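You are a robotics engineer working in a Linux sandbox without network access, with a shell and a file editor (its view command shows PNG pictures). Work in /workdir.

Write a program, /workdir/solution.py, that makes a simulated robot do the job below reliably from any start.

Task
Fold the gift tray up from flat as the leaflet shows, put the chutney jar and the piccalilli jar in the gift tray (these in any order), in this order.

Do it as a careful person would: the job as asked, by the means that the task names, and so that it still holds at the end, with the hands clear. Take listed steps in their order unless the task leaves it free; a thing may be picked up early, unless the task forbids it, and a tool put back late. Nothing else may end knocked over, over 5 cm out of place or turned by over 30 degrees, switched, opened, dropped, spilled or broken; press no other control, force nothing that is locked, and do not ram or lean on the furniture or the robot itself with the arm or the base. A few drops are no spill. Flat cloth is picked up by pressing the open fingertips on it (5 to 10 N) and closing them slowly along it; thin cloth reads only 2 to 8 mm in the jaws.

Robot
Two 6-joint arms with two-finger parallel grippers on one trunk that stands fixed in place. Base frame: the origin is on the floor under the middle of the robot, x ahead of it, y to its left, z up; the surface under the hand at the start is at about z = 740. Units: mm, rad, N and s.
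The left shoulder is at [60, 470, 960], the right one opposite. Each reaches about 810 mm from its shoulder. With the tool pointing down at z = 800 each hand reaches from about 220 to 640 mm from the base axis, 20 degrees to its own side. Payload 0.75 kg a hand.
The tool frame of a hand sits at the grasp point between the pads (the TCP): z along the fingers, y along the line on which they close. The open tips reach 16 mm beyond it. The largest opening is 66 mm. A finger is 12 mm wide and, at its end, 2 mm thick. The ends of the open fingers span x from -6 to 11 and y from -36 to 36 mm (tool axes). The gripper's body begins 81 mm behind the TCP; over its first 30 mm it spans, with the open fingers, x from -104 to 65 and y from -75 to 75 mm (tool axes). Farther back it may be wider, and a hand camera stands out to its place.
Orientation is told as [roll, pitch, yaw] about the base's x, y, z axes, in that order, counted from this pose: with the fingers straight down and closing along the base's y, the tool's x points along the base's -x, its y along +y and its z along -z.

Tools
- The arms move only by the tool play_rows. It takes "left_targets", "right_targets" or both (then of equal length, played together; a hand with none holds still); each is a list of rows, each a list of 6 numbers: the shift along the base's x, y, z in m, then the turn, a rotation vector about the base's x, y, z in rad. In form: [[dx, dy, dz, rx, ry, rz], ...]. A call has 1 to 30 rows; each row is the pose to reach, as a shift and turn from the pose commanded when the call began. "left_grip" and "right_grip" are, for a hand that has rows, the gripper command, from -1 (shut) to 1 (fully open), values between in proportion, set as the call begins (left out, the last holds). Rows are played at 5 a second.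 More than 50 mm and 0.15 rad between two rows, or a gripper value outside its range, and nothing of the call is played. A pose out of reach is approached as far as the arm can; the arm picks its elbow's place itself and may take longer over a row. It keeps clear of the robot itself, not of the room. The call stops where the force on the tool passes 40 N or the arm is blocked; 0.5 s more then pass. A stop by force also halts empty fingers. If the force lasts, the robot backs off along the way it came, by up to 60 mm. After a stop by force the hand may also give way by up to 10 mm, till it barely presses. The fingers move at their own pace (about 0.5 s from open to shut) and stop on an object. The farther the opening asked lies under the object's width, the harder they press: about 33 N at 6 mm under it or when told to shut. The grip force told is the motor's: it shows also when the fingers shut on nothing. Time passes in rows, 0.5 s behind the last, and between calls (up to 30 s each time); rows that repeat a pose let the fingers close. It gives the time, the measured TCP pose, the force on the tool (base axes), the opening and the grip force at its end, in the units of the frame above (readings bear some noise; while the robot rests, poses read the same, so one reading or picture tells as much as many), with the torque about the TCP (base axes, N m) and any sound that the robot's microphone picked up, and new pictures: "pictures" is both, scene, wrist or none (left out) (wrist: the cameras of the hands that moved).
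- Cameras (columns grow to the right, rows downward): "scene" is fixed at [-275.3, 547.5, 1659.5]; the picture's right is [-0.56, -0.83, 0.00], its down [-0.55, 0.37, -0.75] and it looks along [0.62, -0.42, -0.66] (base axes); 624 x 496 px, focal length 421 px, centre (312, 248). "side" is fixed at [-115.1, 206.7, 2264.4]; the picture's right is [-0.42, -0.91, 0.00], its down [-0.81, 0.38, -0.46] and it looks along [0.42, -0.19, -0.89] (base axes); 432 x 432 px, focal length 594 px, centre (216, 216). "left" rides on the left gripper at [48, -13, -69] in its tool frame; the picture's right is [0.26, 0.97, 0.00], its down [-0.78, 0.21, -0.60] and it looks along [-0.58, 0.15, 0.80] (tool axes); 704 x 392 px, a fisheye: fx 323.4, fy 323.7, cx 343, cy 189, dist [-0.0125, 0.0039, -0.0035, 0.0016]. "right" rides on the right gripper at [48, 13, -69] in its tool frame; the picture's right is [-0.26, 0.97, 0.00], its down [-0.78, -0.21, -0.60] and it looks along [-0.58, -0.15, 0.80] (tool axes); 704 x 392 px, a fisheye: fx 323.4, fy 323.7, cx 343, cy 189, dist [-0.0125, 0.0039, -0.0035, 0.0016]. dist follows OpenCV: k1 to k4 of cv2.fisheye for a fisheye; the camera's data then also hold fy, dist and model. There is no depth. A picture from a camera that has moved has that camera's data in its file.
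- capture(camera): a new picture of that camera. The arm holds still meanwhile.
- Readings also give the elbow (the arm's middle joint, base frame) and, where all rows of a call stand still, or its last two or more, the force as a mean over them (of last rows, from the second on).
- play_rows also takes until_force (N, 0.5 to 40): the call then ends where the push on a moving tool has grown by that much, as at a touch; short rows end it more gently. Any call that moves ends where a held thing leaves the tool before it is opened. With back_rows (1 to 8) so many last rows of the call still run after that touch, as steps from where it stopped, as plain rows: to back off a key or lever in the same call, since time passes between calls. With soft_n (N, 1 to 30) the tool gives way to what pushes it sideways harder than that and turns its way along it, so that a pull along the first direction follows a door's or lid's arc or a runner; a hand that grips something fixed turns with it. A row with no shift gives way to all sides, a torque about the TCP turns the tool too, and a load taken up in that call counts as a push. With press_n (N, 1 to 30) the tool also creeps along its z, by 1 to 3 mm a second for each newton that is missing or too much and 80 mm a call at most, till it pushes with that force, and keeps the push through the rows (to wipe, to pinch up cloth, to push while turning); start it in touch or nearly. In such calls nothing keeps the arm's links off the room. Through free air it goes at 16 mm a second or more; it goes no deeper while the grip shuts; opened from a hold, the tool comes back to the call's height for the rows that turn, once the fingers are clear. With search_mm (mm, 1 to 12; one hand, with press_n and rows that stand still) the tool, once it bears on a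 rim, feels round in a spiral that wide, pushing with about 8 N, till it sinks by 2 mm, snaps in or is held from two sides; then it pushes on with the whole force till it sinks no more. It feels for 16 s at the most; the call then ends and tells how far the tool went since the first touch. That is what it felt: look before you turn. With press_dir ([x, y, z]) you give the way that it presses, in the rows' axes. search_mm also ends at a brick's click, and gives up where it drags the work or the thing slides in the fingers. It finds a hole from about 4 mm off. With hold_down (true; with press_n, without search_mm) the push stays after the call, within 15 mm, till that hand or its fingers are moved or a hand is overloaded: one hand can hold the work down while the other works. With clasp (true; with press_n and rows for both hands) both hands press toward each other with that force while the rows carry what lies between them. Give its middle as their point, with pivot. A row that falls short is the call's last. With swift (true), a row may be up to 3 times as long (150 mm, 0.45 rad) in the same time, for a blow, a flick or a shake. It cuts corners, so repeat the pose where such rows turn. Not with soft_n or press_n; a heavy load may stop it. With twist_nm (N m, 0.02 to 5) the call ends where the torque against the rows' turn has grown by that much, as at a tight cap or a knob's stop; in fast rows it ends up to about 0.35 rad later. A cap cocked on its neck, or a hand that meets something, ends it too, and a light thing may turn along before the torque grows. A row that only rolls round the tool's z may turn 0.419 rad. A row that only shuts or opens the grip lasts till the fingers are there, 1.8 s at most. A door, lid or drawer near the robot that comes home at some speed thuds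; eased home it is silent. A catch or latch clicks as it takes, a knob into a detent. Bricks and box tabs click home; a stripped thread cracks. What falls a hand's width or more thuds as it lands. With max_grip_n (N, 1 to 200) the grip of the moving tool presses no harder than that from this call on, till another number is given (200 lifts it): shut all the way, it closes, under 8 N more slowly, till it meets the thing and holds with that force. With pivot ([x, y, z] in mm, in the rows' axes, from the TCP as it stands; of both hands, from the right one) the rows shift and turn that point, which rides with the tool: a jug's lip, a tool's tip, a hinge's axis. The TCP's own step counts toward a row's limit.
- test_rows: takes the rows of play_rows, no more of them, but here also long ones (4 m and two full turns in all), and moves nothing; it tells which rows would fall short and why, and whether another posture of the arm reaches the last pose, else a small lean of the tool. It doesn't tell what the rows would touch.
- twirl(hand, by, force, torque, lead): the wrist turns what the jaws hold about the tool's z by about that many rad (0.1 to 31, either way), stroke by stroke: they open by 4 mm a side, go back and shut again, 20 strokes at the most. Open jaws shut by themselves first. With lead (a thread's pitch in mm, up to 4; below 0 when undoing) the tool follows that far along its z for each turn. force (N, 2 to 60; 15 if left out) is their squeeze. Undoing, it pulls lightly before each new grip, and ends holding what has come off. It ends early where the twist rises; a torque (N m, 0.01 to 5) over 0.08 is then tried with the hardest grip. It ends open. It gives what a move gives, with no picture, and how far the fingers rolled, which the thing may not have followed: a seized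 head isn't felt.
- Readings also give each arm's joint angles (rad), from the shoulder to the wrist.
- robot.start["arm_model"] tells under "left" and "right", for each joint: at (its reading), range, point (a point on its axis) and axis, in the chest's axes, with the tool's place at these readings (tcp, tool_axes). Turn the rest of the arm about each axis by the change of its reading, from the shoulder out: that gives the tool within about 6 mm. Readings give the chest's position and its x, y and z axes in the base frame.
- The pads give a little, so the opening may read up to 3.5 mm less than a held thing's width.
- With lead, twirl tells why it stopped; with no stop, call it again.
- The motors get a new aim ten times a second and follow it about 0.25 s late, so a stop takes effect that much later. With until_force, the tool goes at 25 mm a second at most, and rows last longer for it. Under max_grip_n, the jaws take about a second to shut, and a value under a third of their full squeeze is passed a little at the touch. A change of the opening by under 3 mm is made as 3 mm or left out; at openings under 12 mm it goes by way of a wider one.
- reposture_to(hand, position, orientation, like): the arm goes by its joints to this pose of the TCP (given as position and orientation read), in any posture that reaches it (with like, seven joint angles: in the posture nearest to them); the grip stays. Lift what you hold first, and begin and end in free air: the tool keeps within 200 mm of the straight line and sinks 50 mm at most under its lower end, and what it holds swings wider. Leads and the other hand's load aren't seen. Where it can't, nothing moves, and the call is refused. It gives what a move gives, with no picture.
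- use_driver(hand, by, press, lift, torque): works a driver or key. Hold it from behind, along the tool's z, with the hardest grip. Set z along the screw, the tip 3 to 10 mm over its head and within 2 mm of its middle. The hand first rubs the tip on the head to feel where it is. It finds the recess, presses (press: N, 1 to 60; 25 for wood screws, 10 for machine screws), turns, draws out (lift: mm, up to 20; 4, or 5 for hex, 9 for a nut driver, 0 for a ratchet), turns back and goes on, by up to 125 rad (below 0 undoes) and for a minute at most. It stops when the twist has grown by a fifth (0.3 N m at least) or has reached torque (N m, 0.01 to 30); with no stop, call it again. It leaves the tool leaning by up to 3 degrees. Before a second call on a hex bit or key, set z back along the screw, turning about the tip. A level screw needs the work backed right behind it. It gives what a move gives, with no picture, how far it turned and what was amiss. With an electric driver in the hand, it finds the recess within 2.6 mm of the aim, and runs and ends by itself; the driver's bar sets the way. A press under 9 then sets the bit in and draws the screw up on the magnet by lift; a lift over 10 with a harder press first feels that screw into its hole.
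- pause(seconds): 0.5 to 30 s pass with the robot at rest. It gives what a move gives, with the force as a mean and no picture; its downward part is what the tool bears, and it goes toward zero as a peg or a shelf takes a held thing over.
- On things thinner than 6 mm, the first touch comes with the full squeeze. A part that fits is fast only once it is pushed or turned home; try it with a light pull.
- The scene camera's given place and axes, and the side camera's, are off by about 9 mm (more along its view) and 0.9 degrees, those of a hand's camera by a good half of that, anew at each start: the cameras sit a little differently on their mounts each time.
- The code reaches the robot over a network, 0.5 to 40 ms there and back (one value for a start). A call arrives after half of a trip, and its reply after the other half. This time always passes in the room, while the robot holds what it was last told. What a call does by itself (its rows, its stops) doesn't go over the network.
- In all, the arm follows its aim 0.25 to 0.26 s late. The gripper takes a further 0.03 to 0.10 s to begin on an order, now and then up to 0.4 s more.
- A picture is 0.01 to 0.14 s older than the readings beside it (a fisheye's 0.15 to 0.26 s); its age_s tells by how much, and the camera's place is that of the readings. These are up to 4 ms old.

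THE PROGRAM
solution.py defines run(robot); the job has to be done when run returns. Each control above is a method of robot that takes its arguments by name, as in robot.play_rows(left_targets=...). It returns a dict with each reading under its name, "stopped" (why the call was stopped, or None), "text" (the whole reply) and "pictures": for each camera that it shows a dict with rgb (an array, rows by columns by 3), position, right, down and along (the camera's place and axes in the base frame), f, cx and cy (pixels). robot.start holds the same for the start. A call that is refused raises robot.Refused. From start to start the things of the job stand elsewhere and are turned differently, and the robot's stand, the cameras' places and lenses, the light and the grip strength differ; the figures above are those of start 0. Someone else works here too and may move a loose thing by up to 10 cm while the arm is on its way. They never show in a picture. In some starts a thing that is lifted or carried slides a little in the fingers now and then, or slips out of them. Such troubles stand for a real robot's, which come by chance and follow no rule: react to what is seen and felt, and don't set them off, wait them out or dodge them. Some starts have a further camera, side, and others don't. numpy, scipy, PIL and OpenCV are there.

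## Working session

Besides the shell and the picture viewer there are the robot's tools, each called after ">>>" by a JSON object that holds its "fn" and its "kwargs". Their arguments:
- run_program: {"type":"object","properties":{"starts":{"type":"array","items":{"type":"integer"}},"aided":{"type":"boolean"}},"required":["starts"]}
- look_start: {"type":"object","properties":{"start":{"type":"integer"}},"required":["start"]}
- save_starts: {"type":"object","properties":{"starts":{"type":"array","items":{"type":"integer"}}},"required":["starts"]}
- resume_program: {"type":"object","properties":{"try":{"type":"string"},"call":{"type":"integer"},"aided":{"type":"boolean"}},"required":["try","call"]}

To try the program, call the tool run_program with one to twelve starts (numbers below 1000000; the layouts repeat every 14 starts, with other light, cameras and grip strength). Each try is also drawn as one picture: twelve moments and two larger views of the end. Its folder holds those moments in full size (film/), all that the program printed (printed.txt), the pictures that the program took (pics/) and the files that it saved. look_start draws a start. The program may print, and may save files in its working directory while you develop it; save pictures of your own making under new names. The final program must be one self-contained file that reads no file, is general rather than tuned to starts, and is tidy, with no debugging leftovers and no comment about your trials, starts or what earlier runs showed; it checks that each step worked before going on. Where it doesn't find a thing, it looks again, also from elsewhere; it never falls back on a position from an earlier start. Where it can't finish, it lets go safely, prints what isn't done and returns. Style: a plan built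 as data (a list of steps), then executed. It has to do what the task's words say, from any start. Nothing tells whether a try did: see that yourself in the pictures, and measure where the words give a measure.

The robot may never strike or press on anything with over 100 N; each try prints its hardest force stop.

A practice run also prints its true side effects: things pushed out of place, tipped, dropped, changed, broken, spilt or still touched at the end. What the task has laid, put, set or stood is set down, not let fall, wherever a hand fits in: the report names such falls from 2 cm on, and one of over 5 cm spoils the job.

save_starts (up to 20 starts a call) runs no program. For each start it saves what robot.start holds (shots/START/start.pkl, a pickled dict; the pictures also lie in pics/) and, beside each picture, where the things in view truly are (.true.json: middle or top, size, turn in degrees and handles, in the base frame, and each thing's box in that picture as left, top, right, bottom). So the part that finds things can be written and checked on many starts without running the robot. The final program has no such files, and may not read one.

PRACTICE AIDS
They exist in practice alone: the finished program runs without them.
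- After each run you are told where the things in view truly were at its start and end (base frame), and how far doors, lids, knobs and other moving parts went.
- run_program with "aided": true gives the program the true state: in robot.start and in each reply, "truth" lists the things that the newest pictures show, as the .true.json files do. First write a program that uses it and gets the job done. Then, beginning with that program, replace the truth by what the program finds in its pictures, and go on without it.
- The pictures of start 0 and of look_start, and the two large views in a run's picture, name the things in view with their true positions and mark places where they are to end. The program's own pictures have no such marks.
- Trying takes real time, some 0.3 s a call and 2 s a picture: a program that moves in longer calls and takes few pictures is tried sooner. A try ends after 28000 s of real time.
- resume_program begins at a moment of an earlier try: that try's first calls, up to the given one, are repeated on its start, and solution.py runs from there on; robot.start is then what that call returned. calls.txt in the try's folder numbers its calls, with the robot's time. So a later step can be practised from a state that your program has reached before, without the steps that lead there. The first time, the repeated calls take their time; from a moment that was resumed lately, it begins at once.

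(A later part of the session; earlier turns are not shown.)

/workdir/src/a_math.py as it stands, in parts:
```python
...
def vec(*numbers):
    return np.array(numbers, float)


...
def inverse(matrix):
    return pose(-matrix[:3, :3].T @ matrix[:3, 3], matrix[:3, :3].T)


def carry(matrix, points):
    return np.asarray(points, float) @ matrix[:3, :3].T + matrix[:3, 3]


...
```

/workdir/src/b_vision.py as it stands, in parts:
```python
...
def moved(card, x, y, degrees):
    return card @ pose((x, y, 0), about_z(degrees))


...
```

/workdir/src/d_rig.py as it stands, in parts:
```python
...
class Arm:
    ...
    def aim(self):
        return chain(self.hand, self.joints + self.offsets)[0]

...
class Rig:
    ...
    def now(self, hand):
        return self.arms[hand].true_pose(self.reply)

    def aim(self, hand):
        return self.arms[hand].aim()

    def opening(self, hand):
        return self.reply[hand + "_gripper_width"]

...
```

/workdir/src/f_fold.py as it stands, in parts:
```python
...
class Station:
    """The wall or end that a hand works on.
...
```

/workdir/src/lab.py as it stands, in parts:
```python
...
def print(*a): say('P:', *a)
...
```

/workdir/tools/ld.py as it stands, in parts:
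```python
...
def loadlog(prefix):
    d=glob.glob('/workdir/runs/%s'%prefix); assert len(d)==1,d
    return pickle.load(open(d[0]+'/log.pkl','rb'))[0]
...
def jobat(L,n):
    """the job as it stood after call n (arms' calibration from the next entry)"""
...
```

```bash
cd /workdir && cat tools/ld.py tools/mk.sh tools/st.py; wc runs/033_start*/out.txt; cat runs/033_start29/out.txt | cut -c1-260 | head -70
```

```text
import pickle,glob,sys,json,time
for f in sorted(glob.glob('/workdir/src/[a-k]_*.py')): exec(open(f).read())
np.set_printoptions(precision=1,suppress=True,linewidth=200)
def loadlog(prefix):
    d=glob.glob('/workdir/runs/%s'%prefix); assert len(d)==1,d
    return pickle.load(open(d[0]+'/log.pkl','rb'))[0]
class FakeRobot:
    Refused=Exception
    def __init__(s,r): s.start=r
def jobat(L,n):
    """the job as it stood after call n (arms' calibration from the next entry)"""
    i=[e['n'] for e in L].index(n); e=L[i]; r=dict(e['r'])
    r['pictures']={c:{**p,'rgb':cv2.imdecode(p['rgb'],1)} for c,p in r['pictures'].items()}
    j=i
    while 'left_position' not in L[j]['r']: j-=1
    r={**L[j]['r'],**r}
    a,b,c=pickle.loads(e['state']); job=Job(FakeRobot(r)); job.__dict__.update(a)
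    for h in HANDS: job.rig.arms[h].__dict__.update(b[h])
    return job
def wire(view,im,P,pts,col=(0,255,255),sc=1):
    for a,b in pts:
        q=carry(inverse(view.pose)@P,np.array(a)+(np.array(b,float)-a)*np.linspace(0,1,8)[:,None])
        if (q[:,2]>1).all(): cv2.polylines(im,[np.clip(((view.project(q)+.5)*sc-.5)*8,-1e5,1e5).astype(np.int32)],False,col,1,cv2.LINE_AA,3)
def boxedges(lo,hi):
    c=[(x,y,z) for x in(lo[0],hi[0]) for y in(lo[1],hi[1]) for z in(lo[2],hi[2])]
    return [(a,b) for a in c for b in c if a<b and sum(u!=v for u,v in zip(a,b))==1]
def pic(view,sc=1,gamma=1):
    im=(255*(view.rgb/255)**gamma).astype(np.uint8)
    return cv2.resize(im,None,fx=sc,fy=sc,interpolation=cv2.INTER_CUBIC)
def drawcard(view,card,angles,fit=None,sc=1,im=None):
    im=pic(view,sc) if im is None else im
    for n,P in panel_poses(angles).items():
        o=np.c_[PANELS[n][3],np.ones(len(PANELS[n][3]))]; wire(view,im,card@P,list(zip(o,np.roll(o,-1,0))),sc=sc)
    if fit is not None and hasattr(fit,'shown'):
        for p in fit.shown[1]: cv2.circle(im,tuple(((p+.5)*sc).astype(int)),2,(0,255,0),-1)
    return im
def sheet(ims,cols,f='/workdir/view/a.png'):
    h=max(i.shape[0] for i in ims);w=max(i.shape[1] for i in ims)
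    M=np.zeros((h*((len(ims)+cols-1)//cols),w*cols,3),np.uint8)
    for k,i in enumerate(ims): M[(k//cols)*h:(k//cols)*h+i.shape[0],(k%cols)*w:(k%cols)*w+i.shape[1]]=i
    cv2.imwrite(f,M[:,:,::-1])
#!/bin/bash
# usage: mk.sh [exp/state.py] exp/eN.py   (development build)
cd /workdir; cat src/[a-k]_*.py src/lab.py "$@" > solution.py; python3 -m py_compile solution.py && echo built
# usage: st.py RUNDIR_PREFIX TAG  -> exp/state.py
import pickle,sys,glob,base64
d=glob.glob('/workdir/runs/%s*'%sys.argv[1]); assert len(d)==1,d; d=d[0]
L,M=pickle.load(open(d+'/log.pkl','rb')); m=[m for m in M if m[0]==sys.argv[2]][-1]
open('/workdir/exp/state.py','w').write('\nRESUME = %r\n'%((m[0],m[1],base64.b64encode(m[2]).decode()),)); print(d.replace('/workdir/',''),'call',m[1])
   60   745  3554 runs/033_start28/out.txt
   58   769  3578 runs/033_start29/out.txt
  122  1615  7636 runs/033_start30/out.txt
   37   451  2302 runs/033_start32/out.txt
   61   760  3446 runs/033_start34/out.txt
   99  1248  5935 runs/033_start37/out.txt
   76   967  4747 runs/033_start39/out.txt
  110  1140  5707 runs/033_start41/out.txt
  623  7695 36905 total
## 0 call 0 t=0
P: find the flat tray
   offsets 2 misfit 0.43
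   offsets 4 misfit 0.53
   offsets 6 misfit 0.66
   offsets 8 misfit 0.66
   L5 lr ok 248 1.00 (411 4 57) err [-0.  0. -0.] 
## 1 call 5 t=16
P: find the jars
   lids6 (350 239 0.55 err -8 -1) true 358,240,762 450,-316,762
   lids6 (443 -310 0.58 err -7 6) (197 -361 0.27) true 358,240,762 450,-316,762
   L7 lr ok 253 1.00 (411 4 57) err [-0.2 -0.3 -0. ] 
## 2 call 7 t=25
P: clear the left jar out of the way
   lids9 (352 240 0.67 err -6 -0) true 358,240,762 450,-316,762
   lids20 (351 429 0.70 err -6 -1) true 357,430,762 450,-316,762
   L21 lr ok 250 1.00 (411 4 57) err [-0.5  0.2 -0.1] 
## 3 call 21 t=50
P: clear the right jar out of the way
   lids23 (445 -314 0.71 err -5 2) true 357,430,762 450,-316,762
   lids34 (429 -419 0.67 err -6 3) (418 -459 0.27) true 357,430,762 435,-422,762
   L35 lr ok 245 1.00 (411 4 57) err [-0.5  0.1 -0. ] 
## 4 call 35 t=72
P: slide the flat tray between the hands
   L40 lr ok 274 1.00 (379 -12 16) err [-0.3  0.   0.2] 
P: slide the flat tray between the hands
   L45 lr ok 288 1.00 (375 -0 3) err [-0.  -0.7  0.1] 
## 5 call 45 t=94
P: lift the edge of the long wall on the right
   L47 r ok 63 0.94 (375 -0 3) err [ 2.9 -1.9 -0.2] 
P:   stopped in row 1 (right hand): the force on the tool passed its limit at 40 N (the readings are from after the stop); the commanded pose is now the measured one
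   L54 lr ok 293 1.00 (377 1 3) err [-0.6 -0.2 -0.3] 
P: lift the edge of the long wall on the right
   L56 r ok 67 1.00 (377 1 3) err [ 4.6 -1.2 -0.4] 
P:   stopped in row 5 (right hand): the force on the tool passed its limit at 40 N (the readings are from after the stop); the commanded pose is now the measured one
   L62 lr ok 290 1.00 (379 7 2) err [-1.   0.   0.6] W-=2
P: lift the edge of the long wall on the right
   L64 r ok 64 0.94 (379 7 2) err [ 3.5 -0.4  0.5] 
   L69 lr ok 279 1.00 (381 21 2) err [-0.4  0.  -0.2] 
P: lift the edge of the long wall on the right
   L74 lr ok 288 1.00 (372 -6 -1) err [-0.4 -0.8  0.3] 
   L76 r ok 63 0.97 (372 -6 -1) err [ 4.2 -1.2  0.3] 
P:   stopped in row 3 (right hand): the force on the tool passed its limit at 40 N (the readings are from after the stop); the commanded pose is now the measured one
   L82 lr ok 290 1.00 (375 1 -1) err [-0.9 -0.3 -0.2] W-=2
P: lift the edge of the long wall on the right
   L84 r ok 65 0.96 (375 1 -1) err [ 4.1 -1.1 -0.2] 
   L89 lr ok 286 1.00 (380 13 -3) err [-1.1 -0.5  0.1] 
P: lift the edge of the long wall on the right
   L91 r ok 65 0.96 (380 13 -3) err [ 3.9 -1.2  0.1] 
   L99 lr ok 272 1.00 (384 31 -3) err [-0.8 -0.4 -0.2] 
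P: lift the edge of the long wall on the right
   L104 lr ok 286 1.00 (372 -4 2) err [-0.2 -0.3 -0. ] 
   L106 r ok 65 1.00 (372 -4 2) err [ 4.7 -1.  -0.1] 
   L111 lr ok 292 1.00 (377 8 -0) err [-0.4 -0.2  0.3] W-=2
P: lift the edge of the long wall on the right
   L113 r ok 64 0.97 (377 8 -0) err [ 5.1 -0.8  0.3] 
   L118 lr ok 280 1.00 (382 18 -2) err [-1.2 -0.2  0.4] W-=2
P: Not done: lift the edge of the long wall on the right; lift the edge of the long wall on the left; raise the long wall on the right; raise the long wall on the left; turn the tray's ends to the hands; lift the edge of the flap on the right; lift the edge of
```

```bash
cd /workdir && cat > tools/calls.py <<'EOF'
# usage: calls.py RUN from to hand kind : fingertip positions in the station's frame
import sys; exec(open('/workdir/tools/ld.py').read())
L=loadlog(sys.argv[1]); a,b=int(sys.argv[2]),int(sys.argv[3]); hand=sys.argv[4]; kind=sys.argv[5]
for e in L:
    if not a<=e['n']<=b or e['name']!='play_rows' or hand+'_targets' not in e['kw']: continue
    job=jobat(L,e['n']); st=Station(job,hand,kind); fr=moved(job.card,0,0,st.facing); r=e['r']; w=job.rig.opening(hand)
    def tips(P,w):
        Q=inverse(fr)@P; m=vec(1,-st.side,1)
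        return carry(Q,vec(-3,-st.side*w/2,-16))*m, carry(Q,vec(-3,st.side*w/2,-16))*m, np.degrees(np.arctan2(Q[0,2],Q[2,2]))
    i,o,t=tips(job.rig.now(hand),w); ia,oa,ta=tips(job.rig.aim(hand),w)
    F=fr[:3,:3].T@np.array(r[hand+'_contact_force'])
    print(e['n'],'rows',len(e['kw'][hand+'_targets']),'g',round((e['kw'].get(hand+'_grip',-3)+1)*33),'w %.1f G %.0f'%(w,r[hand+'_grasp_force']),'in',i,'out',o[[0,2]],'tilt %.1f'%t,'| aim',ia[[0,2]],'%.1f'%ta,'F',F.round(0),'STOP' if r['stopped'] else '')
EOF
python3 tools/calls.py 033_start29 46 118 right wall
```

```text
46 rows 14 g 66 w 65.9 G 0 in [ 45.4 -51.2  25.4] out [111.2  23.4] tilt 1.7 | aim [44.5 25. ] 2.0 F [-2.  1.  2.] 
48 rows 9 g -66 w 64.6 G 0 in [ 47.  -51.3   2.8] out [111.5   1.3] tilt 1.3 | aim [ 60.9 -17. ] -1.4 F [-6.  2. 17.] 
49 rows 6 g 46 w 57.0 G 8 in [ 52.8 -51.2   2.4] out [109.7   1.4] tilt 1.1 | aim [ 62.5 -17.2] 0.0 F [-5.  3. 12.] 
50 rows 5 g -66 w 56.2 G 9 in [ 51.3 -50.1   3. ] out [105.9  16.4] tilt -13.8 | aim [ 51.9 -14.5] -14.3 F [13. -8. 24.] 
51 rows 4 g 60 w 59.5 G 0 in [ 50.5 -50.1   3.5] out [108.3  17.7] tilt -13.8 | aim [ 60.2 -16.9] -1.3 F [1. 1. 6.] STOP
52 rows 3 g 66 w 65.4 G 0 in [ 43.5 -46.4   8. ] out [107.1  23.2] tilt -13.4 | aim [47.7  2.8] -13.8 F [ 6. -4.  2.] 
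53 rows 8 g -66 w 65.4 G 0 in [ 31.1 -47.4 101.1] out [ 94.3 117.9] tilt -14.9 | aim [ 38.1 106.7] -13.8 F [-1.  1. -4.] 
54 rows 10 g 66 w 65.4 G 0 in [145.5 -36.5 149.7] out [176. 148.] tilt -0.3 | aim [150.2 149. ] -0.0 F [-6.  7. -0.] 
55 rows 12 g 66 w 65.4 G 0 in [ 43.4 -46.2  28.2] out [108.7  25.6] tilt 2.3 | aim [44.8 25. ] 2.0 F [-1.  1.  2.] 
57 rows 10 g -66 w 64.6 G 0 in [ 45.3 -52.2   3.6] out [109.9   1.4] tilt 2.0 | aim [ 61.  -17.3] -1.4 F [-9.  4. 24.] 
58 rows 6 g 46 w 50.7 G 7 in [ 57.1 -51.5   2.4] out [107.7   1.1] tilt 1.5 | aim [ 65.8 -17.4] 0.0 F [-3.  2. 16.] 
59 rows 5 g -66 w 49.0 G 5 in [ 55.1 -49.9   2.9] out [103.9   7. ] tilt -4.8 | aim [ 51.9 -14.7] -14.2 F [-4.  3.  5.] STOP
60 rows 3 g 59 w 58.7 G 0 in [ 50.7 -49.6   2.7] out [109.2   7.3] tilt -4.4 | aim [50.2  2.5] -4.8 F [-5.  5.  3.] 
61 rows 8 g -66 w 58.9 G 0 in [ 46.1 -52.1 105.9] out [104.7 111.8] tilt -5.8 | aim [ 46.8 111.6] -4.8 F [-1. -0. -4.] 
62 rows 10 g 66 w 65.8 G 0 in [151.  -45.1 148.8] out [181.6 146.6] tilt -0.0 | aim [151.9 149. ] -0.0 F [-6.  6. -1.] 
63 rows 12 g 66 w 65.8 G 0 in [ 46.7 -51.9  27.7] out [112.4  24.7] tilt 2.6 | aim [44.6 25. ] 2.0 F [-2.  1.  2.] 
65 rows 9 g -66 w 65.0 G 0 in [ 47.6 -51.9   3.6] out [112.5   1.3] tilt 2.1 | aim [ 61.1 -17.8] -1.5 F [-7.  3. 26.] 
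66 rows 6 g 46 w 48.6 G 7 in [ 59.  -51.6   2.8] out [107.6   1.3] tilt 1.7 | aim [ 67.  -17.9] -0.0 F [-2.  2. 17.] 
67 rows 5 g -66 w 47.7 G 5 in [ 51.  -47.    3.4] out [97.5 14. ] tilt -12.7 | aim [ 51.5 -15.2] -14.2 F [14. -7. 24.] 
68 rows 9 g 52 w 51.7 G 0 in [ 43.7 -50.3  63.2] out [95.1 68.4] tilt -5.8 | aim [42.5 69.8] -5.0 F [-1. -0. -4.] 
69 rows 10 g 66 w 65.8 G 0 in [158.  -45.3 148.1] out [188.5 146. ] tilt 0.1 | aim [158.7 149. ] -0.0 F [-5.  6. -1.] 
70 rows 8 g 0 w 0.0 G 25 in [86.4 -4.7 14. ] out [86.4 14. ] tilt 16.0 | aim [88. 14.] 15.4 F [-1.  1.  2.] 
71 rows 4 g -66 w 0.0 G 24 in [87.8 -4.6  4.4] out [87.8  4.4] tilt 16.5 | aim [96.  -9.5] 13.7 F [-5.  3. 15.] 
72 rows 9 g -66 w 0.0 G 24 in [112.2 -18.8   4.4] out [112.2   4.4] tilt 14.5 | aim [122.6 -12.1] 12.5 F [-9.  6.  8.] 
73 rows 5 g -66 w 0.0 G 24 in [91.7 -4.3 42.7] out [91.7 42.7] tilt 14.3 | aim [91.8 44.4] 14.7 F [-1. -0. -4.] 
74 rows 7 g 66 w 65.8 G 0 in [152.7 -26.2 151.2] out [180.6 148.6] tilt -0.3 | aim [153.8 149. ] -0.0 F [-1.  1. -4.] 
75 rows 15 g 66 w 65.8 G 0 in [ 48.3 -48.7  25.6] out [114.   22.7] tilt 2.6 | aim [44.6 25. ] 2.0 F [-1.  0.  2.] 
77 rows 9 g -66 w 65.0 G 0 in [ 47.3 -50.7   3.7] out [112.2   1.5] tilt 2.0 | aim [ 60.9 -16.7] -1.4 F [-9.  4. 22.] 
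78 rows 6 g 46 w 51.0 G 4 in [ 57.4 -51.    2.5] out [108.4   1.1] tilt 1.5 | aim [ 65.7 -16.8] 0.0 F [-1.  0. 17.] 
79 rows 5 g -66 w 49.4 G 8 in [ 55.6 -49.5   2.5] out [104.9   2.8] tilt -0.3 | aim [ 52.4 -14.1] -14.3 F [-3.  3.  5.] STOP
80 rows 3 g 59 w 59.4 G 0 in [ 50.2 -49.2   2.9] out [109.6   3. ] tilt -0.1 | aim [50.6  2.5] -0.3 F [ 3. -1.  0.] 
81 rows 8 g -66 w 59.4 G 0 in [ 48.3 -49.6 111.2] out [107.7 112.3] tilt -1.0 | aim [ 50.4 113.9] -0.3 F [-0.  0. -4.] 
82 rows 10 g 66 w 65.9 G 0 in [142.4 -28.1 150.6] out [169.5 148.7] tilt 0.2 | aim [146.9 149. ] -0.0 F [-4.  5. -0.] 
83 rows 12 g 66 w 65.9 G 0 in [ 47.5 -50.1  27.4] out [113.4  24.1] tilt 2.9 | aim [44.5 25. ] 2.0 F [-0.  2.  2.] 
85 rows 10 g -66 w 64.8 G 0 in [ 45.1 -49.6   4.3] out [109.8   1.2] tilt 2.8 | aim [ 61.3 -17.2] -1.5 F [-11.   4.  24.] 
86 rows 6 g 46 w 47.7 G 5 in [ 60.2 -49.2   2.6] out [107.8   1.2] tilt 1.8 | aim [ 67.6 -17.4] -0.0 F [ 3. -1. 19.] 
87 rows 5 g -66 w 47.4 G 4 in [ 48.7 -45.    3.5] out [95.  13.5] tilt -12.2 | aim [ 51.7 -14.8] -14.3 F [12. -4. 22.] 
88 rows 9 g 51 w 51.4 G 0 in [ 42.6 -50.7  64.7] out [93.7 69.9] tilt -5.9 | aim [42.5 69.8] -5.0 F [ 1.  0. -4.] 
89 rows 11 g 66 w 65.9 G 0 in [153.4 -32.9 148.7] out [179.9 146.6] tilt -0.1 | aim [154.3 149. ] -0.0 F [-6.  6. -1.] 
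90 rows 13 g 66 w 65.9 G 0 in [ 46.  -49.5  25.7] out [111.8  22.7] tilt 2.6 | aim [44.5 25. ] 2.0 F [-2.  0.  2.] 
92 rows 10 g -66 w 64.8 G 0 in [ 46.  -50.6   3.9] out [110.7   1.1] tilt 2.5 | aim [ 61.8 -18.2] -1.6 F [-7.  2. 20.] 
93 rows 6 g 46 w 49.0 G 7 in [ 58.6 -50.5   2.4] out [107.6   0.9] tilt 1.7 | aim [ 67.5 -18.4] -0.1 F [ 1. -1. 19.] 
94 rows 5 g -66 w 48.2 G 7 in [ 48.1 -46.1   3.2] out [95.2 13.7] tilt -12.5 | aim [ 52.4 -15.6] -14.4 F [12. -5. 24.] 
95 rows 4 g 52 w 51.4 G 0 in [ 49.1 -46.9   3.1] out [100.4   1.2] tilt 2.2 | aim [ 60.8 -17.9] -1.4 F [-9.  4. 22.] 
96 rows 6 g 46 w 45.3 G 0 in [ 57.  -48.3   3.2] out [102.2   1.4] tilt 2.3 | aim [ 69.3 -18.4] -0.1 F [-7.  3. 15.] 
97 rows 7 g -66 w 43.5 G 0 in [ 46.1 -44.3   3.4] out [85.7 21.5] tilt -24.6 | aim [ 46.4 -15.6] -25.9 F [14. -4. 22.] 
98 rows 8 g 48 w 47.5 G 0 in [ 40.9 -48.   65.6] out [88.1 70.4] tilt -5.9 | aim [42.5 69.8] -5.0 F [-9.  5. -2.] 
99 rows 11 g 66 w 65.4 G 0 in [164.  -29.9 148.6] out [188.4 146.7] tilt 0.1 | aim [167.2 149. ] -0.0 F [-5.  5. -2.] 
100 rows 8 g 0 w 0.0 G 24 in [87.2 -3.7 15.6] out [87.2 15.6] tilt 17.0 | aim [88. 14.] 16.2 F [-1. -0.  2.] 
101 rows 4 g -66 w 0.0 G 24 in [91.2 -1.1  4. ] out [91.2  4. ] tilt 16.9 | aim [96.7 -9.8] 14.3 F [ 6. -6. 22.] 
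102 rows 9 g -66 w 0.0 G 24 in [124.1  -3.3   4.8] out [124.1   4.8] tilt 15.4 | aim [137.  -11.9] 13.0 F [-9.  4.  8.] 
103 rows 5 g -66 w 0.0 G 24 in [95.7  2.9 41.8] out [95.7 41.8] tilt 14.9 | aim [93.1 44.8] 15.0 F [ 1. -1. -4.] 
104 rows 7 g 66 w 65.8 G 0 in [152.2 -23.6 147.6] out [179.9 144.8] tilt -0.2 | aim [153.8 149. ] -0.0 F [ 0.  1. -4.] 
105 rows 12 g 66 w 65.8 G 0 in [ 47.3 -48.7  29.5] out [113.   26.3] tilt 2.8 | aim [44.6 25. ] 2.0 F [-1.  1.  3.] 
107 rows 9 g -66 w 65.0 G 0 in [ 47.7 -51.7   3.8] out [112.6   1.3] tilt 2.2 | aim [ 60.7 -16.8] -1.4 F [-5.  0. 27.] 
108 rows 6 g 46 w 47.7 G 5 in [ 60.8 -51.4   2.6] out [108.5   1.3] tilt 1.6 | aim [ 67.2 -16.9] 0.1 F [ 3. -4. 18.] 
109 rows 5 g -66 w 47.4 G 4 in [ 50.2 -46.2   3.5] out [96.5 13.5] tilt -12.1 | aim [ 51.1 -14.4] -14.2 F [12. -5. 24.] 
110 rows 9 g 51 w 51.4 G 0 in [ 44.3 -50.5  64.8] out [95.4 69.9] tilt -5.8 | aim [42.5 69.8] -5.0 F [-1.  0. -4.] 
111 rows 10 g 66 w 65.9 G 0 in [147.2 -38.2 149.1] out [177. 147.] tilt 0.2 | aim [147.8 149. ] -0.0 F [-5.  7. -1.] 
112 rows 12 g 66 w 65.9 G 0 in [ 46.2 -48.5  25.6] out [112.   22.5] tilt 2.7 | aim [44.5 25. ] 2.0 F [-2.  1.  3.] 
114 rows 10 g -66 w 64.5 G 0 in [ 44.5 -51.2   4.2] out [108.9   1.1] tilt 2.8 | aim [ 61.5 -17.8] -1.5 F [-7.  2. 18.] 
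115 rows 6 g 46 w 48.3 G 6 in [ 59.9 -50.4   2.7] out [108.2   1.3] tilt 1.7 | aim [ 67.4 -17.9] -0.1 F [ 1. -1. 17.] 
116 rows 5 g -66 w 47.8 G 4 in [ 51.3 -46.5   3.3] out [97.9 13.8] tilt -12.6 | aim [ 51.7 -15.3] -14.3 F [13. -5. 23.] 
117 rows 9 g 52 w 51.8 G 0 in [ 42.5 -50.7  63.5] out [94.1 68.7] tilt -5.8 | aim [42.5 69.8] -5.0 F [-0.  0. -4.] 
118 rows 10 g 66 w 65.8 G 0 in [161.5 -39.2 149.5] out [189.6 147.3] tilt 0.3 | aim [160.8 149. ] -0.0 F [-5.  5. -2.] 
```

```bash
cd /workdir && cat runs/033_start41/out.txt | cut -c1-200 | sed -n 18,110p
```

```text
   lids21 (511 419 0.72 err 2 -2) true 509,421,762 313,-286,762
   L22 lr ok 295 0.99 (500 17 108) err [-0.1  0.4  0. ] 
## 3 call 22 t=53
P: clear the right jar out of the way
   lids24 (313 -285 0.71 err 0 1) true 509,421,762 313,-286,762
   lids35 (353 -427 0.67 err -1 2) true 509,421,762 354,-429,762
   L36 lr ok 293 1.00 (500 17 108) err [0.1 0.8 0. ] 
## 4 call 36 t=78
P: slide the flat tray between the hands
   L41 lr ok 260 1.00 (373 24 145) err [-0.3  1.5  0.1] 
P: slide the flat tray between the hands
   L46 lr ok 276 1.00 (375 9 168) err [-0.2  1.7  0.2] 
P: slide the flat tray between the hands
   L51 lr ok 269 1.00 (377 7 173) err [0.1 1.7 0.2] 
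P: slide the flat tray between the hands
   L56 lr ok 274 1.00 (371 -0 176) err [1.  1.  0.7] 
## 5 call 56 t=122
P: lift the edge of the long wall on the right
   L58 r ok 79 0.99 (371 -0 176) err [0.7 0.8 0.8] 
   L66 lr ok 272 1.00 (373 5 176) err [0.9 2.1 0.8] W+=4
P: lift the edge of the long wall on the right
   L68 r ok 72 1.00 (373 5 176) err [0.8 1.6 0.9] 
   L76 lr ok 272 0.99 (376 11 176) err [0.9 1.2 0.2] W+=15
## 6 call 76 t=164
P: lift the edge of the long wall on the left
   L78 l ok 80 0.99 (376 11 176) err [-0.1  0.8  0.1] 
   L86 lr ok 275 1.00 (377 8 177) err [ 1.1  1.2 -0.1] W-=4 W+=15
P: lift the edge of the long wall on the left
   L88 l ok 83 0.98 (377 8 177) err [-0.4  1.  -0.3] 
   L96 lr ok 269 0.99 (376 5 177) err [ 0.7  0.6 -0.1] W-=19 W+=15
## 7 call 96 t=204
P: raise the long wall on the right
   L100 r ok 77 1.00 (376 5 177) err [1.5 0.9 0.1] 
   L107 lr ok 288 0.98 (374 11 176) err [-0.   2.1  0.8] e-+=-13 e++=-13 W-=19 W+=89
## 8 call 107 t=249
P: raise the long wall on the left
   L111 l ok 79 1.00 (375 11 176) err [1.2 0.3 0.8] 
   L118 lr ok 308 0.97 (373 7 177) err [ 0.8  0.2 -0.2] e--=-13 e-+=-13 e+-=-13 e++=-13 W-=89 W+=89
## 9 call 118 t=293
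P: turn the tray's ends to the hands
   L125 lr ok 310 0.94 (379 -1 90) err [-0.4  1.   0.2] e--=-13 e-+=-13 e+-=-13 e++=-13 W-=89 W+=89
## 10 call 125 t=312
P: lift the edge of the flap on the right
   L127 r ok 42 1.00 (379 -1 90) err [-0.5  0.6  0.3] 
   L135 lr ok 312 0.94 (380 5 90) err [-0.6  1.3  0.1] e--=-13 e-+=-13 e+-=-13 e++=-13 F-=16 W-=89 W+=89
## 11 call 135 t=333
P: lift the edge of the flap on the left
   L137 l ok 40 0.95 (380 5 90) err [ 0.   2.7 -0.6] 
   L145 lr ok 308 0.94 (381 -0 90) err [-1.   1.5  0.1] e--=-13 e-+=-12 e+-=-13 e++=-12 F-=16 F+=15 W-=89 W+=89
## 12 call 145 t=358
P: fold in the ears on the right
   L147 r ok 157 0.98 (381 -0 90) err [-1.1  1.4  0.7] 
   L161 lr ok 279 0.99 (382 1 90) err [-1.4  1.2  0.1] e--=92 e-+=96(-7) e+-=-13 e++=-12 F-=16 F+=15 W-=79 W+=79
## 13 call 161 t=408
P: fold in the ears on the left
   L163 l ok 128 0.87 (382 1 90) err [-0.3  0.3  0.2] 
   L177 lr ok 239 0.98 (380 -3 90) err [-0.6 -0.1  0.5] e--=92 e-+=96(-7) e+-=92 e++=92(+5) F-=16 F+=15 W-=78 W+=80
## 14 call 177 t=459
P: square the long walls
   L181 l ok 109 0.73 (380 -3 90) err [0.2 0.1 0.4] 
   L189 lr ok 207 0.92 (379 -6 90) err [-0.3  0.9  0.6] e--=92 e-+=96(-18) e+-=92 e++=92 F-=16 F+=15 W-=90 W+=89
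## 15 call 189 t=482
P: lift the end on the right
   L193 r ok 111 0.90 (379 -6 90) err [-1.6  0.8  0.8] 
   L199 lr ok 204 0.88 (378 -5 90) err [-1.5 -0.   0.7] e--=92 e-+=96 e+-=92 e++=92 E-=25 F-=18 F+=15 W-=90 W+=89
## 16 call 199 t=504
P: lift the end on the left
   L203 l ok 129 0.93 (378 -5 90) err [-0.3 -0.7  0.7] 
   L209 lr ok 226 0.93 (378 -7 90) err [-0.7  1.3  0.6] e--=92 e-+=96 e+-=92 e++=92 E-=25 E+=27 F-=17 F+=16 W-=90 W+=89
## 17 call 209 t=526
P: roll over and lock the end on the right
   L213 r ok 116 0.89 (378 -7 90) err [-1.5  0.8  0.9] 
   L236 lr ok 224 0.92 (375 -7 89) err [-1.4  1.   0.3] e--=90(+3) e-+=90(+5) e+-=92 e++=92 E-=90 E+=26 F-=94(-23) F+=16 T-=85(-28) W-=90 W+=88
P: roll over and lock the end on the right
   L240 r ok 115 0.95 (375 -7 89) err [-1.3  0.7  0.4] 
   heard 251 click, click
   L255 lr ok 218 0.86 (375 -7 89) err [-1.7  1.1  0.3] e--=90(+3) e-+=90(+5) e+-=92 e++=92 E-=90 E+=26 F-=93 F+=16 T-=88 W-=90 W+=88(-3)
## 18 call 255 t=603
P: roll over and lock the end on the left
   L259 l ok 137 0.90 (376 -7 89) err [-0.1 -0.3  0.6] 
   heard 277 click, click
   L283 lr ok 218 0.78 (378 -8 89) err [-0.7  0.4  0.3] e--=90(+3) e-+=90(+5) e+-=90(+4) e++=90 E-=90 E+=90 F-=92 F+=92 T-=87 T+=88 W-=89 W+=89(-3)
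## 19 call 283 t=652
P: put the left jar in the tray
   lids285 (511 419 0.71 err 2 -2) true 509,421,762 354,-429,762
   lids297 (378 24 0.89 err 3 -1) true 375,25,764 354,-429,762
   L298 lr ok 197 0.75 (378 -8 89) err [-0.8  0.5  0.4] e--=90(+3) e-+=90(+5) e+-=90(+4) e++=90 E-=90 E+=90 F-=92 F+=92 T-=87 T+=88 W-=89 W+=89(-3)
## 20 call 298 t=686
P: put the right jar in the tray
   lids300 (353 -428 0.69 err -1 1) true 375,25,764 354,-429,762
   lids312 (379 -44 0.90 err -1 2) true 375,25,764 380,-46,764
   L313 lr ok 199 0.76 (378 -8 89) err [-1.3  0.2  0.5] e--=90(+3) e-+=90(+5) e+-=90(+4) e++=90 E-=90 E+=90 F-=92 F+=92 T-=87 T+=88 W-=89 W+=89(-4)
P: The tray is folded and holds both jars.
```

```bash
cd /workdir && grep -n "^## \|stopped" runs/033_start30/out.txt | cut -c1-70 | tail -14; grep "^   L" runs/033_start30/out.txt | tail -18 | cut -c1-70 | head -8;  grep -n "^## " runs/033_start37/out.txt runs/033_start34/out.txt runs/033_start28/out.txt runs/033_start39/out.txt | cut -c1-70 | grep -v "## [0-4] "
```

```text
20:## 3 call 22 t=55
25:## 4 call 36 t=77
32:## 5 call 51 t=111
38:P:   stopped in row 7 (right hand): the force on the tool passed it
42:P:   stopped in row 7 (right hand): the force on the tool passed it
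48:## 6 call 95 t=199
57:P:   stopped in row 2 (left hand): the force on the tool passed its
61:P:   stopped in row 5 (left hand): the force on the tool passed its
68:P:   stopped in row 7 (left hand): the force on the tool passed its
76:P:   stopped in row 2 (left hand): the force on the tool passed its
78:## 7 call 171 t=350
82:## 8 call 182 t=394
86:## 9 call 193 t=438
89:## 10 call 200 t=458
   L193 lr ok 304 0.98 (381 -17 -179) err [ 0.2 -0.1 -0.1] e--=-15 e-+
   L200 lr ok 288 0.94 (382 3 -90) err [ 0.2 -0.4  0.2] e--=-15 e-+=-1
   L202 r FAIL 32 0.97 (382 3 -90) err [ 0.3 -2.   0.8] e--=-15 e-+=-1
   L205 lr ok 285 0.91 (382 3 -90) err [ 0.1 -0.5  0.2] e--=-15 e-+=-1
   L207 r FAIL 31 1.00 (382 3 -90) err [ 0.1 -1.7  0.6] e--=-15 e-+=-1
   L210 lr ok 284 0.91 (382 3 -90) err [ 0.1 -0.5  0.2] e--=-15 e-+=-1
   L212 r FAIL 29 0.94 (382 3 -90) err [ 0.4 -1.9  0.8] e--=-15 e-+=-1
   L215 lr ok 278 0.91 (382 3 -90) err [ 0.2 -0.4  0.1] e--=-15 e-+=-1
runs/033_start37/out.txt:28:## 5 call 37 t=86
runs/033_start37/out.txt:35:## 6 call 54 t=122
runs/033_start37/out.txt:54:## 7 call 108 t=232
runs/033_start37/out.txt:59:## 8 call 124 t=288
runs/033_start37/out.txt:63:## 9 call 135 t=332
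runs/033_start37/out.txt:66:## 10 call 142 t=352
runs/033_start34/out.txt:24:## 5 call 27 t=64
runs/033_start34/out.txt:35:## 6 call 55 t=120
runs/033_start28/out.txt:30:## 5 call 43 t=104
runs/033_start39/out.txt:30:## 5 call 30 t=78
runs/033_start39/out.txt:48:## 6 call 74 t=164
```

```bash
cd /workdir && sed -n 66,72p runs/033_start37/out.txt | cut -c1-100; python3 tools/calls.py 033_start34 56 90 left wall | cut -c1-150 | grep -v "in \[1[0-9][0-9]"; echo; python3 tools/calls.py 033_start28 44 62 right wall | cut -c1-150;  sed -n 30,45p runs/033_start28/out.txt | cut -c1-130
```

```text
## 10 call 142 t=352
P: lift the edge of the flap on the right
   L144 r FAIL 35 0.97 (379 -1 90) err [-0.5  1.3  0.1] e--=-15 e-+=-13 e+-=-15 e++=-13 W-=90 W+=89
P:   the tray is not as it was last seen
   L147 lr ok 279 0.95 (379 -1 90) err [ 0.3 -0.3 -0.5] e--=-15 e-+=-13 e+-=-15 e++=-13 W-=90 W+=89(
P: lift the edge of the flap on the right
   L149 r FAIL 35 0.95 (379 -1 90) err [-0.6  1.2  0. ] e--=-15 e-+=-13 e+-=-15 e++=-13 W-=90 W+=89(
56 rows 10 g 0 w 0.0 G 26 in [ 3.  -1.  10.1] out [ 3.  10.1] tilt 14.7 | aim [-0. 14.] 14.7 F [-1. -2.  3.] 
57 rows 5 g -66 w 0.0 G 26 in [ 2.2 -0.6  3.2] out [2.2 3.2] tilt 14.6 | aim [  8.2 -11.1] 12.9 F [ 2.  1. 15.] 
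58 rows 9 g -66 w 0.0 G 26 in [-22.6 -14.4   2.7] out [-22.6   2.7] tilt 15.0 | aim [-31.4  -9.8] 14.4 F [ 9.  1. 13.] 
59 rows 5 g -66 w 0.0 G 26 in [ 1.9 -1.4 37.5] out [ 1.9 37.5] tilt 13.0 | aim [-0.7 42.7] 15.0 F [-1. -1. -4.] 
61 rows 11 g 66 w 66.0 G 0 in [ 44.8 -51.   26.2] out [110.8  25.1] tilt 0.9 | aim [44.5 25. ] 2.0 F [-2. -0.  2.] 
63 rows 9 g -66 w 66.0 G 1 in [ 46.9 -50.6   1.3] out [112.9   0.6] tilt 0.7 | aim [ 60. -17.] -1.4 F [-6. -2. 18.] 
64 rows 6 g 46 w 57.5 G 9 in [ 52.  -51.    1.4] out [109.5   1.1] tilt 0.4 | aim [ 62.  -17.1] 0.1 F [-4. -1. 10.] 
65 rows 5 g -66 w 44.5 G 0 in [ 52.8 -51.2   1.6] out [95.9 12.6] tilt -14.3 | aim [ 57.5 -13. ] -14.2 F [ 2.  2. 15.] 
66 rows 9 g 48 w 48.4 G 0 in [ 44.7 -50.1  65.3] out [92.6 71.7] tilt -7.5 | aim [42.6 69.8] -5.0 F [ 0. -0. -4.] 
68 rows 11 g 66 w 66.0 G 0 in [ 46.5 -50.2  25.4] out [112.5  24.3] tilt 1.0 | aim [44.5 25. ] 2.0 F [-1. -1.  2.] 
70 rows 9 g -66 w 66.0 G 0 in [ 47.  -51.    1.3] out [113.    0.5] tilt 0.7 | aim [ 60.  -17.1] -1.4 F [-3.  0. 19.] 
71 rows 6 g 46 w 61.4 G 9 in [ 48.  -51.2   1.6] out [109.4   1.1] tilt 0.5 | aim [ 60.1 -17.2] 0.1 F [-5. -3. 13.] 
72 rows 5 g -66 w 47.6 G 0 in [ 49.6 -51.4   1.6] out [95.9 12.9] tilt -13.7 | aim [ 58.1 -12.9] -14.3 F [ 1.  1. 14.] 
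73 rows 9 g 52 w 51.6 G 0 in [ 44.2 -49.3  65.1] out [95.3 72. ] tilt -7.7 | aim [42.5 69.8] -5.0 F [-0. -1. -4.] 
75 rows 11 g 66 w 65.7 G 0 in [ 46.4 -50.4  25.1] out [112.1  23.8] tilt 1.1 | aim [44.6 25. ] 2.0 F [-1. -1.  2.] 
77 rows 9 g -66 w 66.0 G 1 in [ 47.4 -51.    1.4] out [113.4   0.6] tilt 0.7 | aim [ 60. -17.] -1.4 F [-7. -3. 18.] 
78 rows 6 g 46 w 61.0 G 9 in [ 48.4 -51.4   1.5] out [109.4   1.1] tilt 0.4 | aim [ 60.3 -17.1] 0.1 F [-6. -5. 12.] 
79 rows 5 g -66 w 45.8 G 0 in [ 50.2 -51.6   1.3] out [94.8 12. ] tilt -13.4 | aim [ 58.8 -12.7] -14.3 F [-0.  1. 15.] 
80 rows 9 g 50 w 49.8 G 0 in [ 44.9 -49.   65. ] out [94.3 71.5] tilt -7.6 | aim [42.5 69.8] -5.0 F [-0.  0. -5.] 
82 rows 11 g 66 w 65.8 G 0 in [ 46.9 -50.2  25.1] out [112.6  24.1] tilt 0.9 | aim [44.6 25. ] 2.0 F [-1. -1.  2.] 
84 rows 9 g -66 w 66.0 G 1 in [ 47.8 -51.    1.2] out [113.8   0.5] tilt 0.6 | aim [ 60.  -16.9] -1.3 F [-5. -1. 18.] 
85 rows 6 g 46 w 60.5 G 9 in [ 49.3 -51.3   1.5] out [109.8   1.1] tilt 0.4 | aim [ 60.5 -17. ] 0.1 F [-6. -3. 11.] 
86 rows 5 g -66 w 46.4 G 0 in [ 51.  -51.7   1.6] out [96.1 12.7] tilt -13.8 | aim [ 58.2 -12.7] -14.3 F [ 0. -0. 15.] 
87 rows 9 g 50 w 50.3 G 0 in [ 44.2 -50.2  66.3] out [94.1 72.7] tilt -7.3 | aim [42.6 69.8] -5.0 F [ 1. -0. -4.] 
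89 rows 11 g 66 w 66.0 G 0 in [ 45.8 -51.1  24.8] out [111.8  23.5] tilt 1.1 | aim [44.5 25. ] 2.0 F [-0. -1.  2.] 

44 rows 16 g 66 w 65.8 G 0 in [ 45.9 -49.5  27.1] out [111.7  25.2] tilt 1.6 | aim [44.6 25. ] 2.0 F [-2.  0.  2.] 
46 rows 9 g -66 w 65.0 G 0 in [ 48.3 -50.7   0.4] out [113.3  -1.1] tilt 1.3 | aim [ 61.5 -17.2] -1.5 F [-8.  3. 19.] 
47 rows 6 g 46 w 60.1 G 9 in [ 50.3 -51.2   0.4] out [110.4  -0.4] tilt 0.8 | aim [ 61.7 -17.3] -0.1 F [-7.  3. 11.] 
48 rows 5 g -66 w 46.0 G 0 in [ 51.2 -51.7   0.7] out [96.  11.2] tilt -13.2 | aim [ 59.7 -12.9] -14.6 F [ 3. -2. 14.] 
49 rows 9 g 50 w 50.2 G 0 in [ 44.1 -52.9  64.9] out [93.9 71.2] tilt -7.2 | aim [42.4 69.8] -5.0 F [ 0.  0. -3.] 
50 rows 11 g 66 w 66.0 G 0 in [155.7 -17.  148.8] out [178.4 147.7] tilt -1.1 | aim [156.6 149. ] -0.0 F [-5.  4. -1.] 
51 rows 16 g 66 w 66.0 G 0 in [ 47.9 -51.4  27.5] out [113.8  25.4] tilt 1.8 | aim [44.5 25. ] 2.0 F [-2. -0.  3.] 
53 rows 9 g -66 w 66.0 G 0 in [ 49.1 -52.4   0.2] out [115.   -1.2] tilt 1.1 | aim [ 60.9 -17. ] -1.5 F [-2.  0. 21.] 
54 rows 6 g 46 w 58.0 G 9 in [ 50.1 -52.5   0.5] out [108.   -0.6] tilt 1.1 | aim [ 62.7 -17.1] -0.0 F [-7.  4. 10.] 
55 rows 5 g -66 w 45.2 G 0 in [ 49.9 -51.9   0.5] out [93.8 11.1] tilt -13.7 | aim [ 58.9 -13. ] -14.6 F [ 7. -2. 17.] 
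56 rows 9 g 49 w 49.4 G 0 in [ 43.1 -52.3  64.8] out [92.1 70.8] tilt -7.0 | aim [42.4 69.8] -5.0 F [-0. -1. -3.] 
57 rows 11 g 66 w 66.0 G 0 in [152.  -15.8 147.8] out [175.  146.9] tilt -1.3 | aim [154.4 149. ] -0.0 F [-7.  6. -2.] 
58 rows 16 g 66 w 66.0 G 0 in [ 46.7 -50.1  27.5] out [112.6  25.5] tilt 1.8 | aim [44.5 25. ] 2.0 F [-0.  1.  2.] 
60 rows 9 g -66 w 66.0 G 0 in [ 47.5 -51.8   0.3] out [113.5  -1.1] tilt 1.3 | aim [ 61.  -17.2] -1.5 F [-6.  3. 19.] 
61 rows 6 g 46 w 60.3 G 9 in [ 49.2 -52.3   0.5] out [109.5  -0.7] tilt 1.2 | aim [ 61.6 -17.3] -0.1 F [-7.  2. 12.] 
62 rows 5 g -66 w 59.3 G 8 in [ 49.  -51.9   0.5] out [106.6  14.6] tilt -13.7 | aim [ 53.4 -14.6] -14.6 F [10. -4. 20.] 
## 5 call 43 t=104
P: lift the edge of the long wall on the right
   L45 r ok 62 0.97 (375 2 176) err [ 1.3  1.1 -0.1] 
   L50 lr ok 279 1.00 (374 -0 176) err [1.1 0.7 0.1] 
P: lift the edge of the long wall on the right
   L52 r ok 62 0.98 (374 -0 176) err [ 0.7  1.3 -0.1] 
   L57 lr ok 280 1.00 (376 3 176) err [1.6 1.8 0.2] 
P: lift the edge of the long wall on the right
   L59 r ok 64 1.00 (376 3 176) err [ 1.7  1.8 -0.1] 
P:   stopped in row 5 (right hand): the force on the tool passed its limit at 40 N (the readings are from after the stop); the com
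   L68 lr ok 284 1.00 (378 8 175) err [1.6 1.  0.7] W+=2
P: lift the edge of the long wall on the right
   L70 r ok 64 1.00 (378 8 175) err [1.6 1.1 0.6] 
   L78 lr ok 273 1.00 (384 22 173) err [1.4 0.9 0.5] W+=2
P: lift the edge of the long wall on the right
   L83 lr ok 282 1.00 (373 -5 180) err [1.6 1.  0.2] W+=2
```

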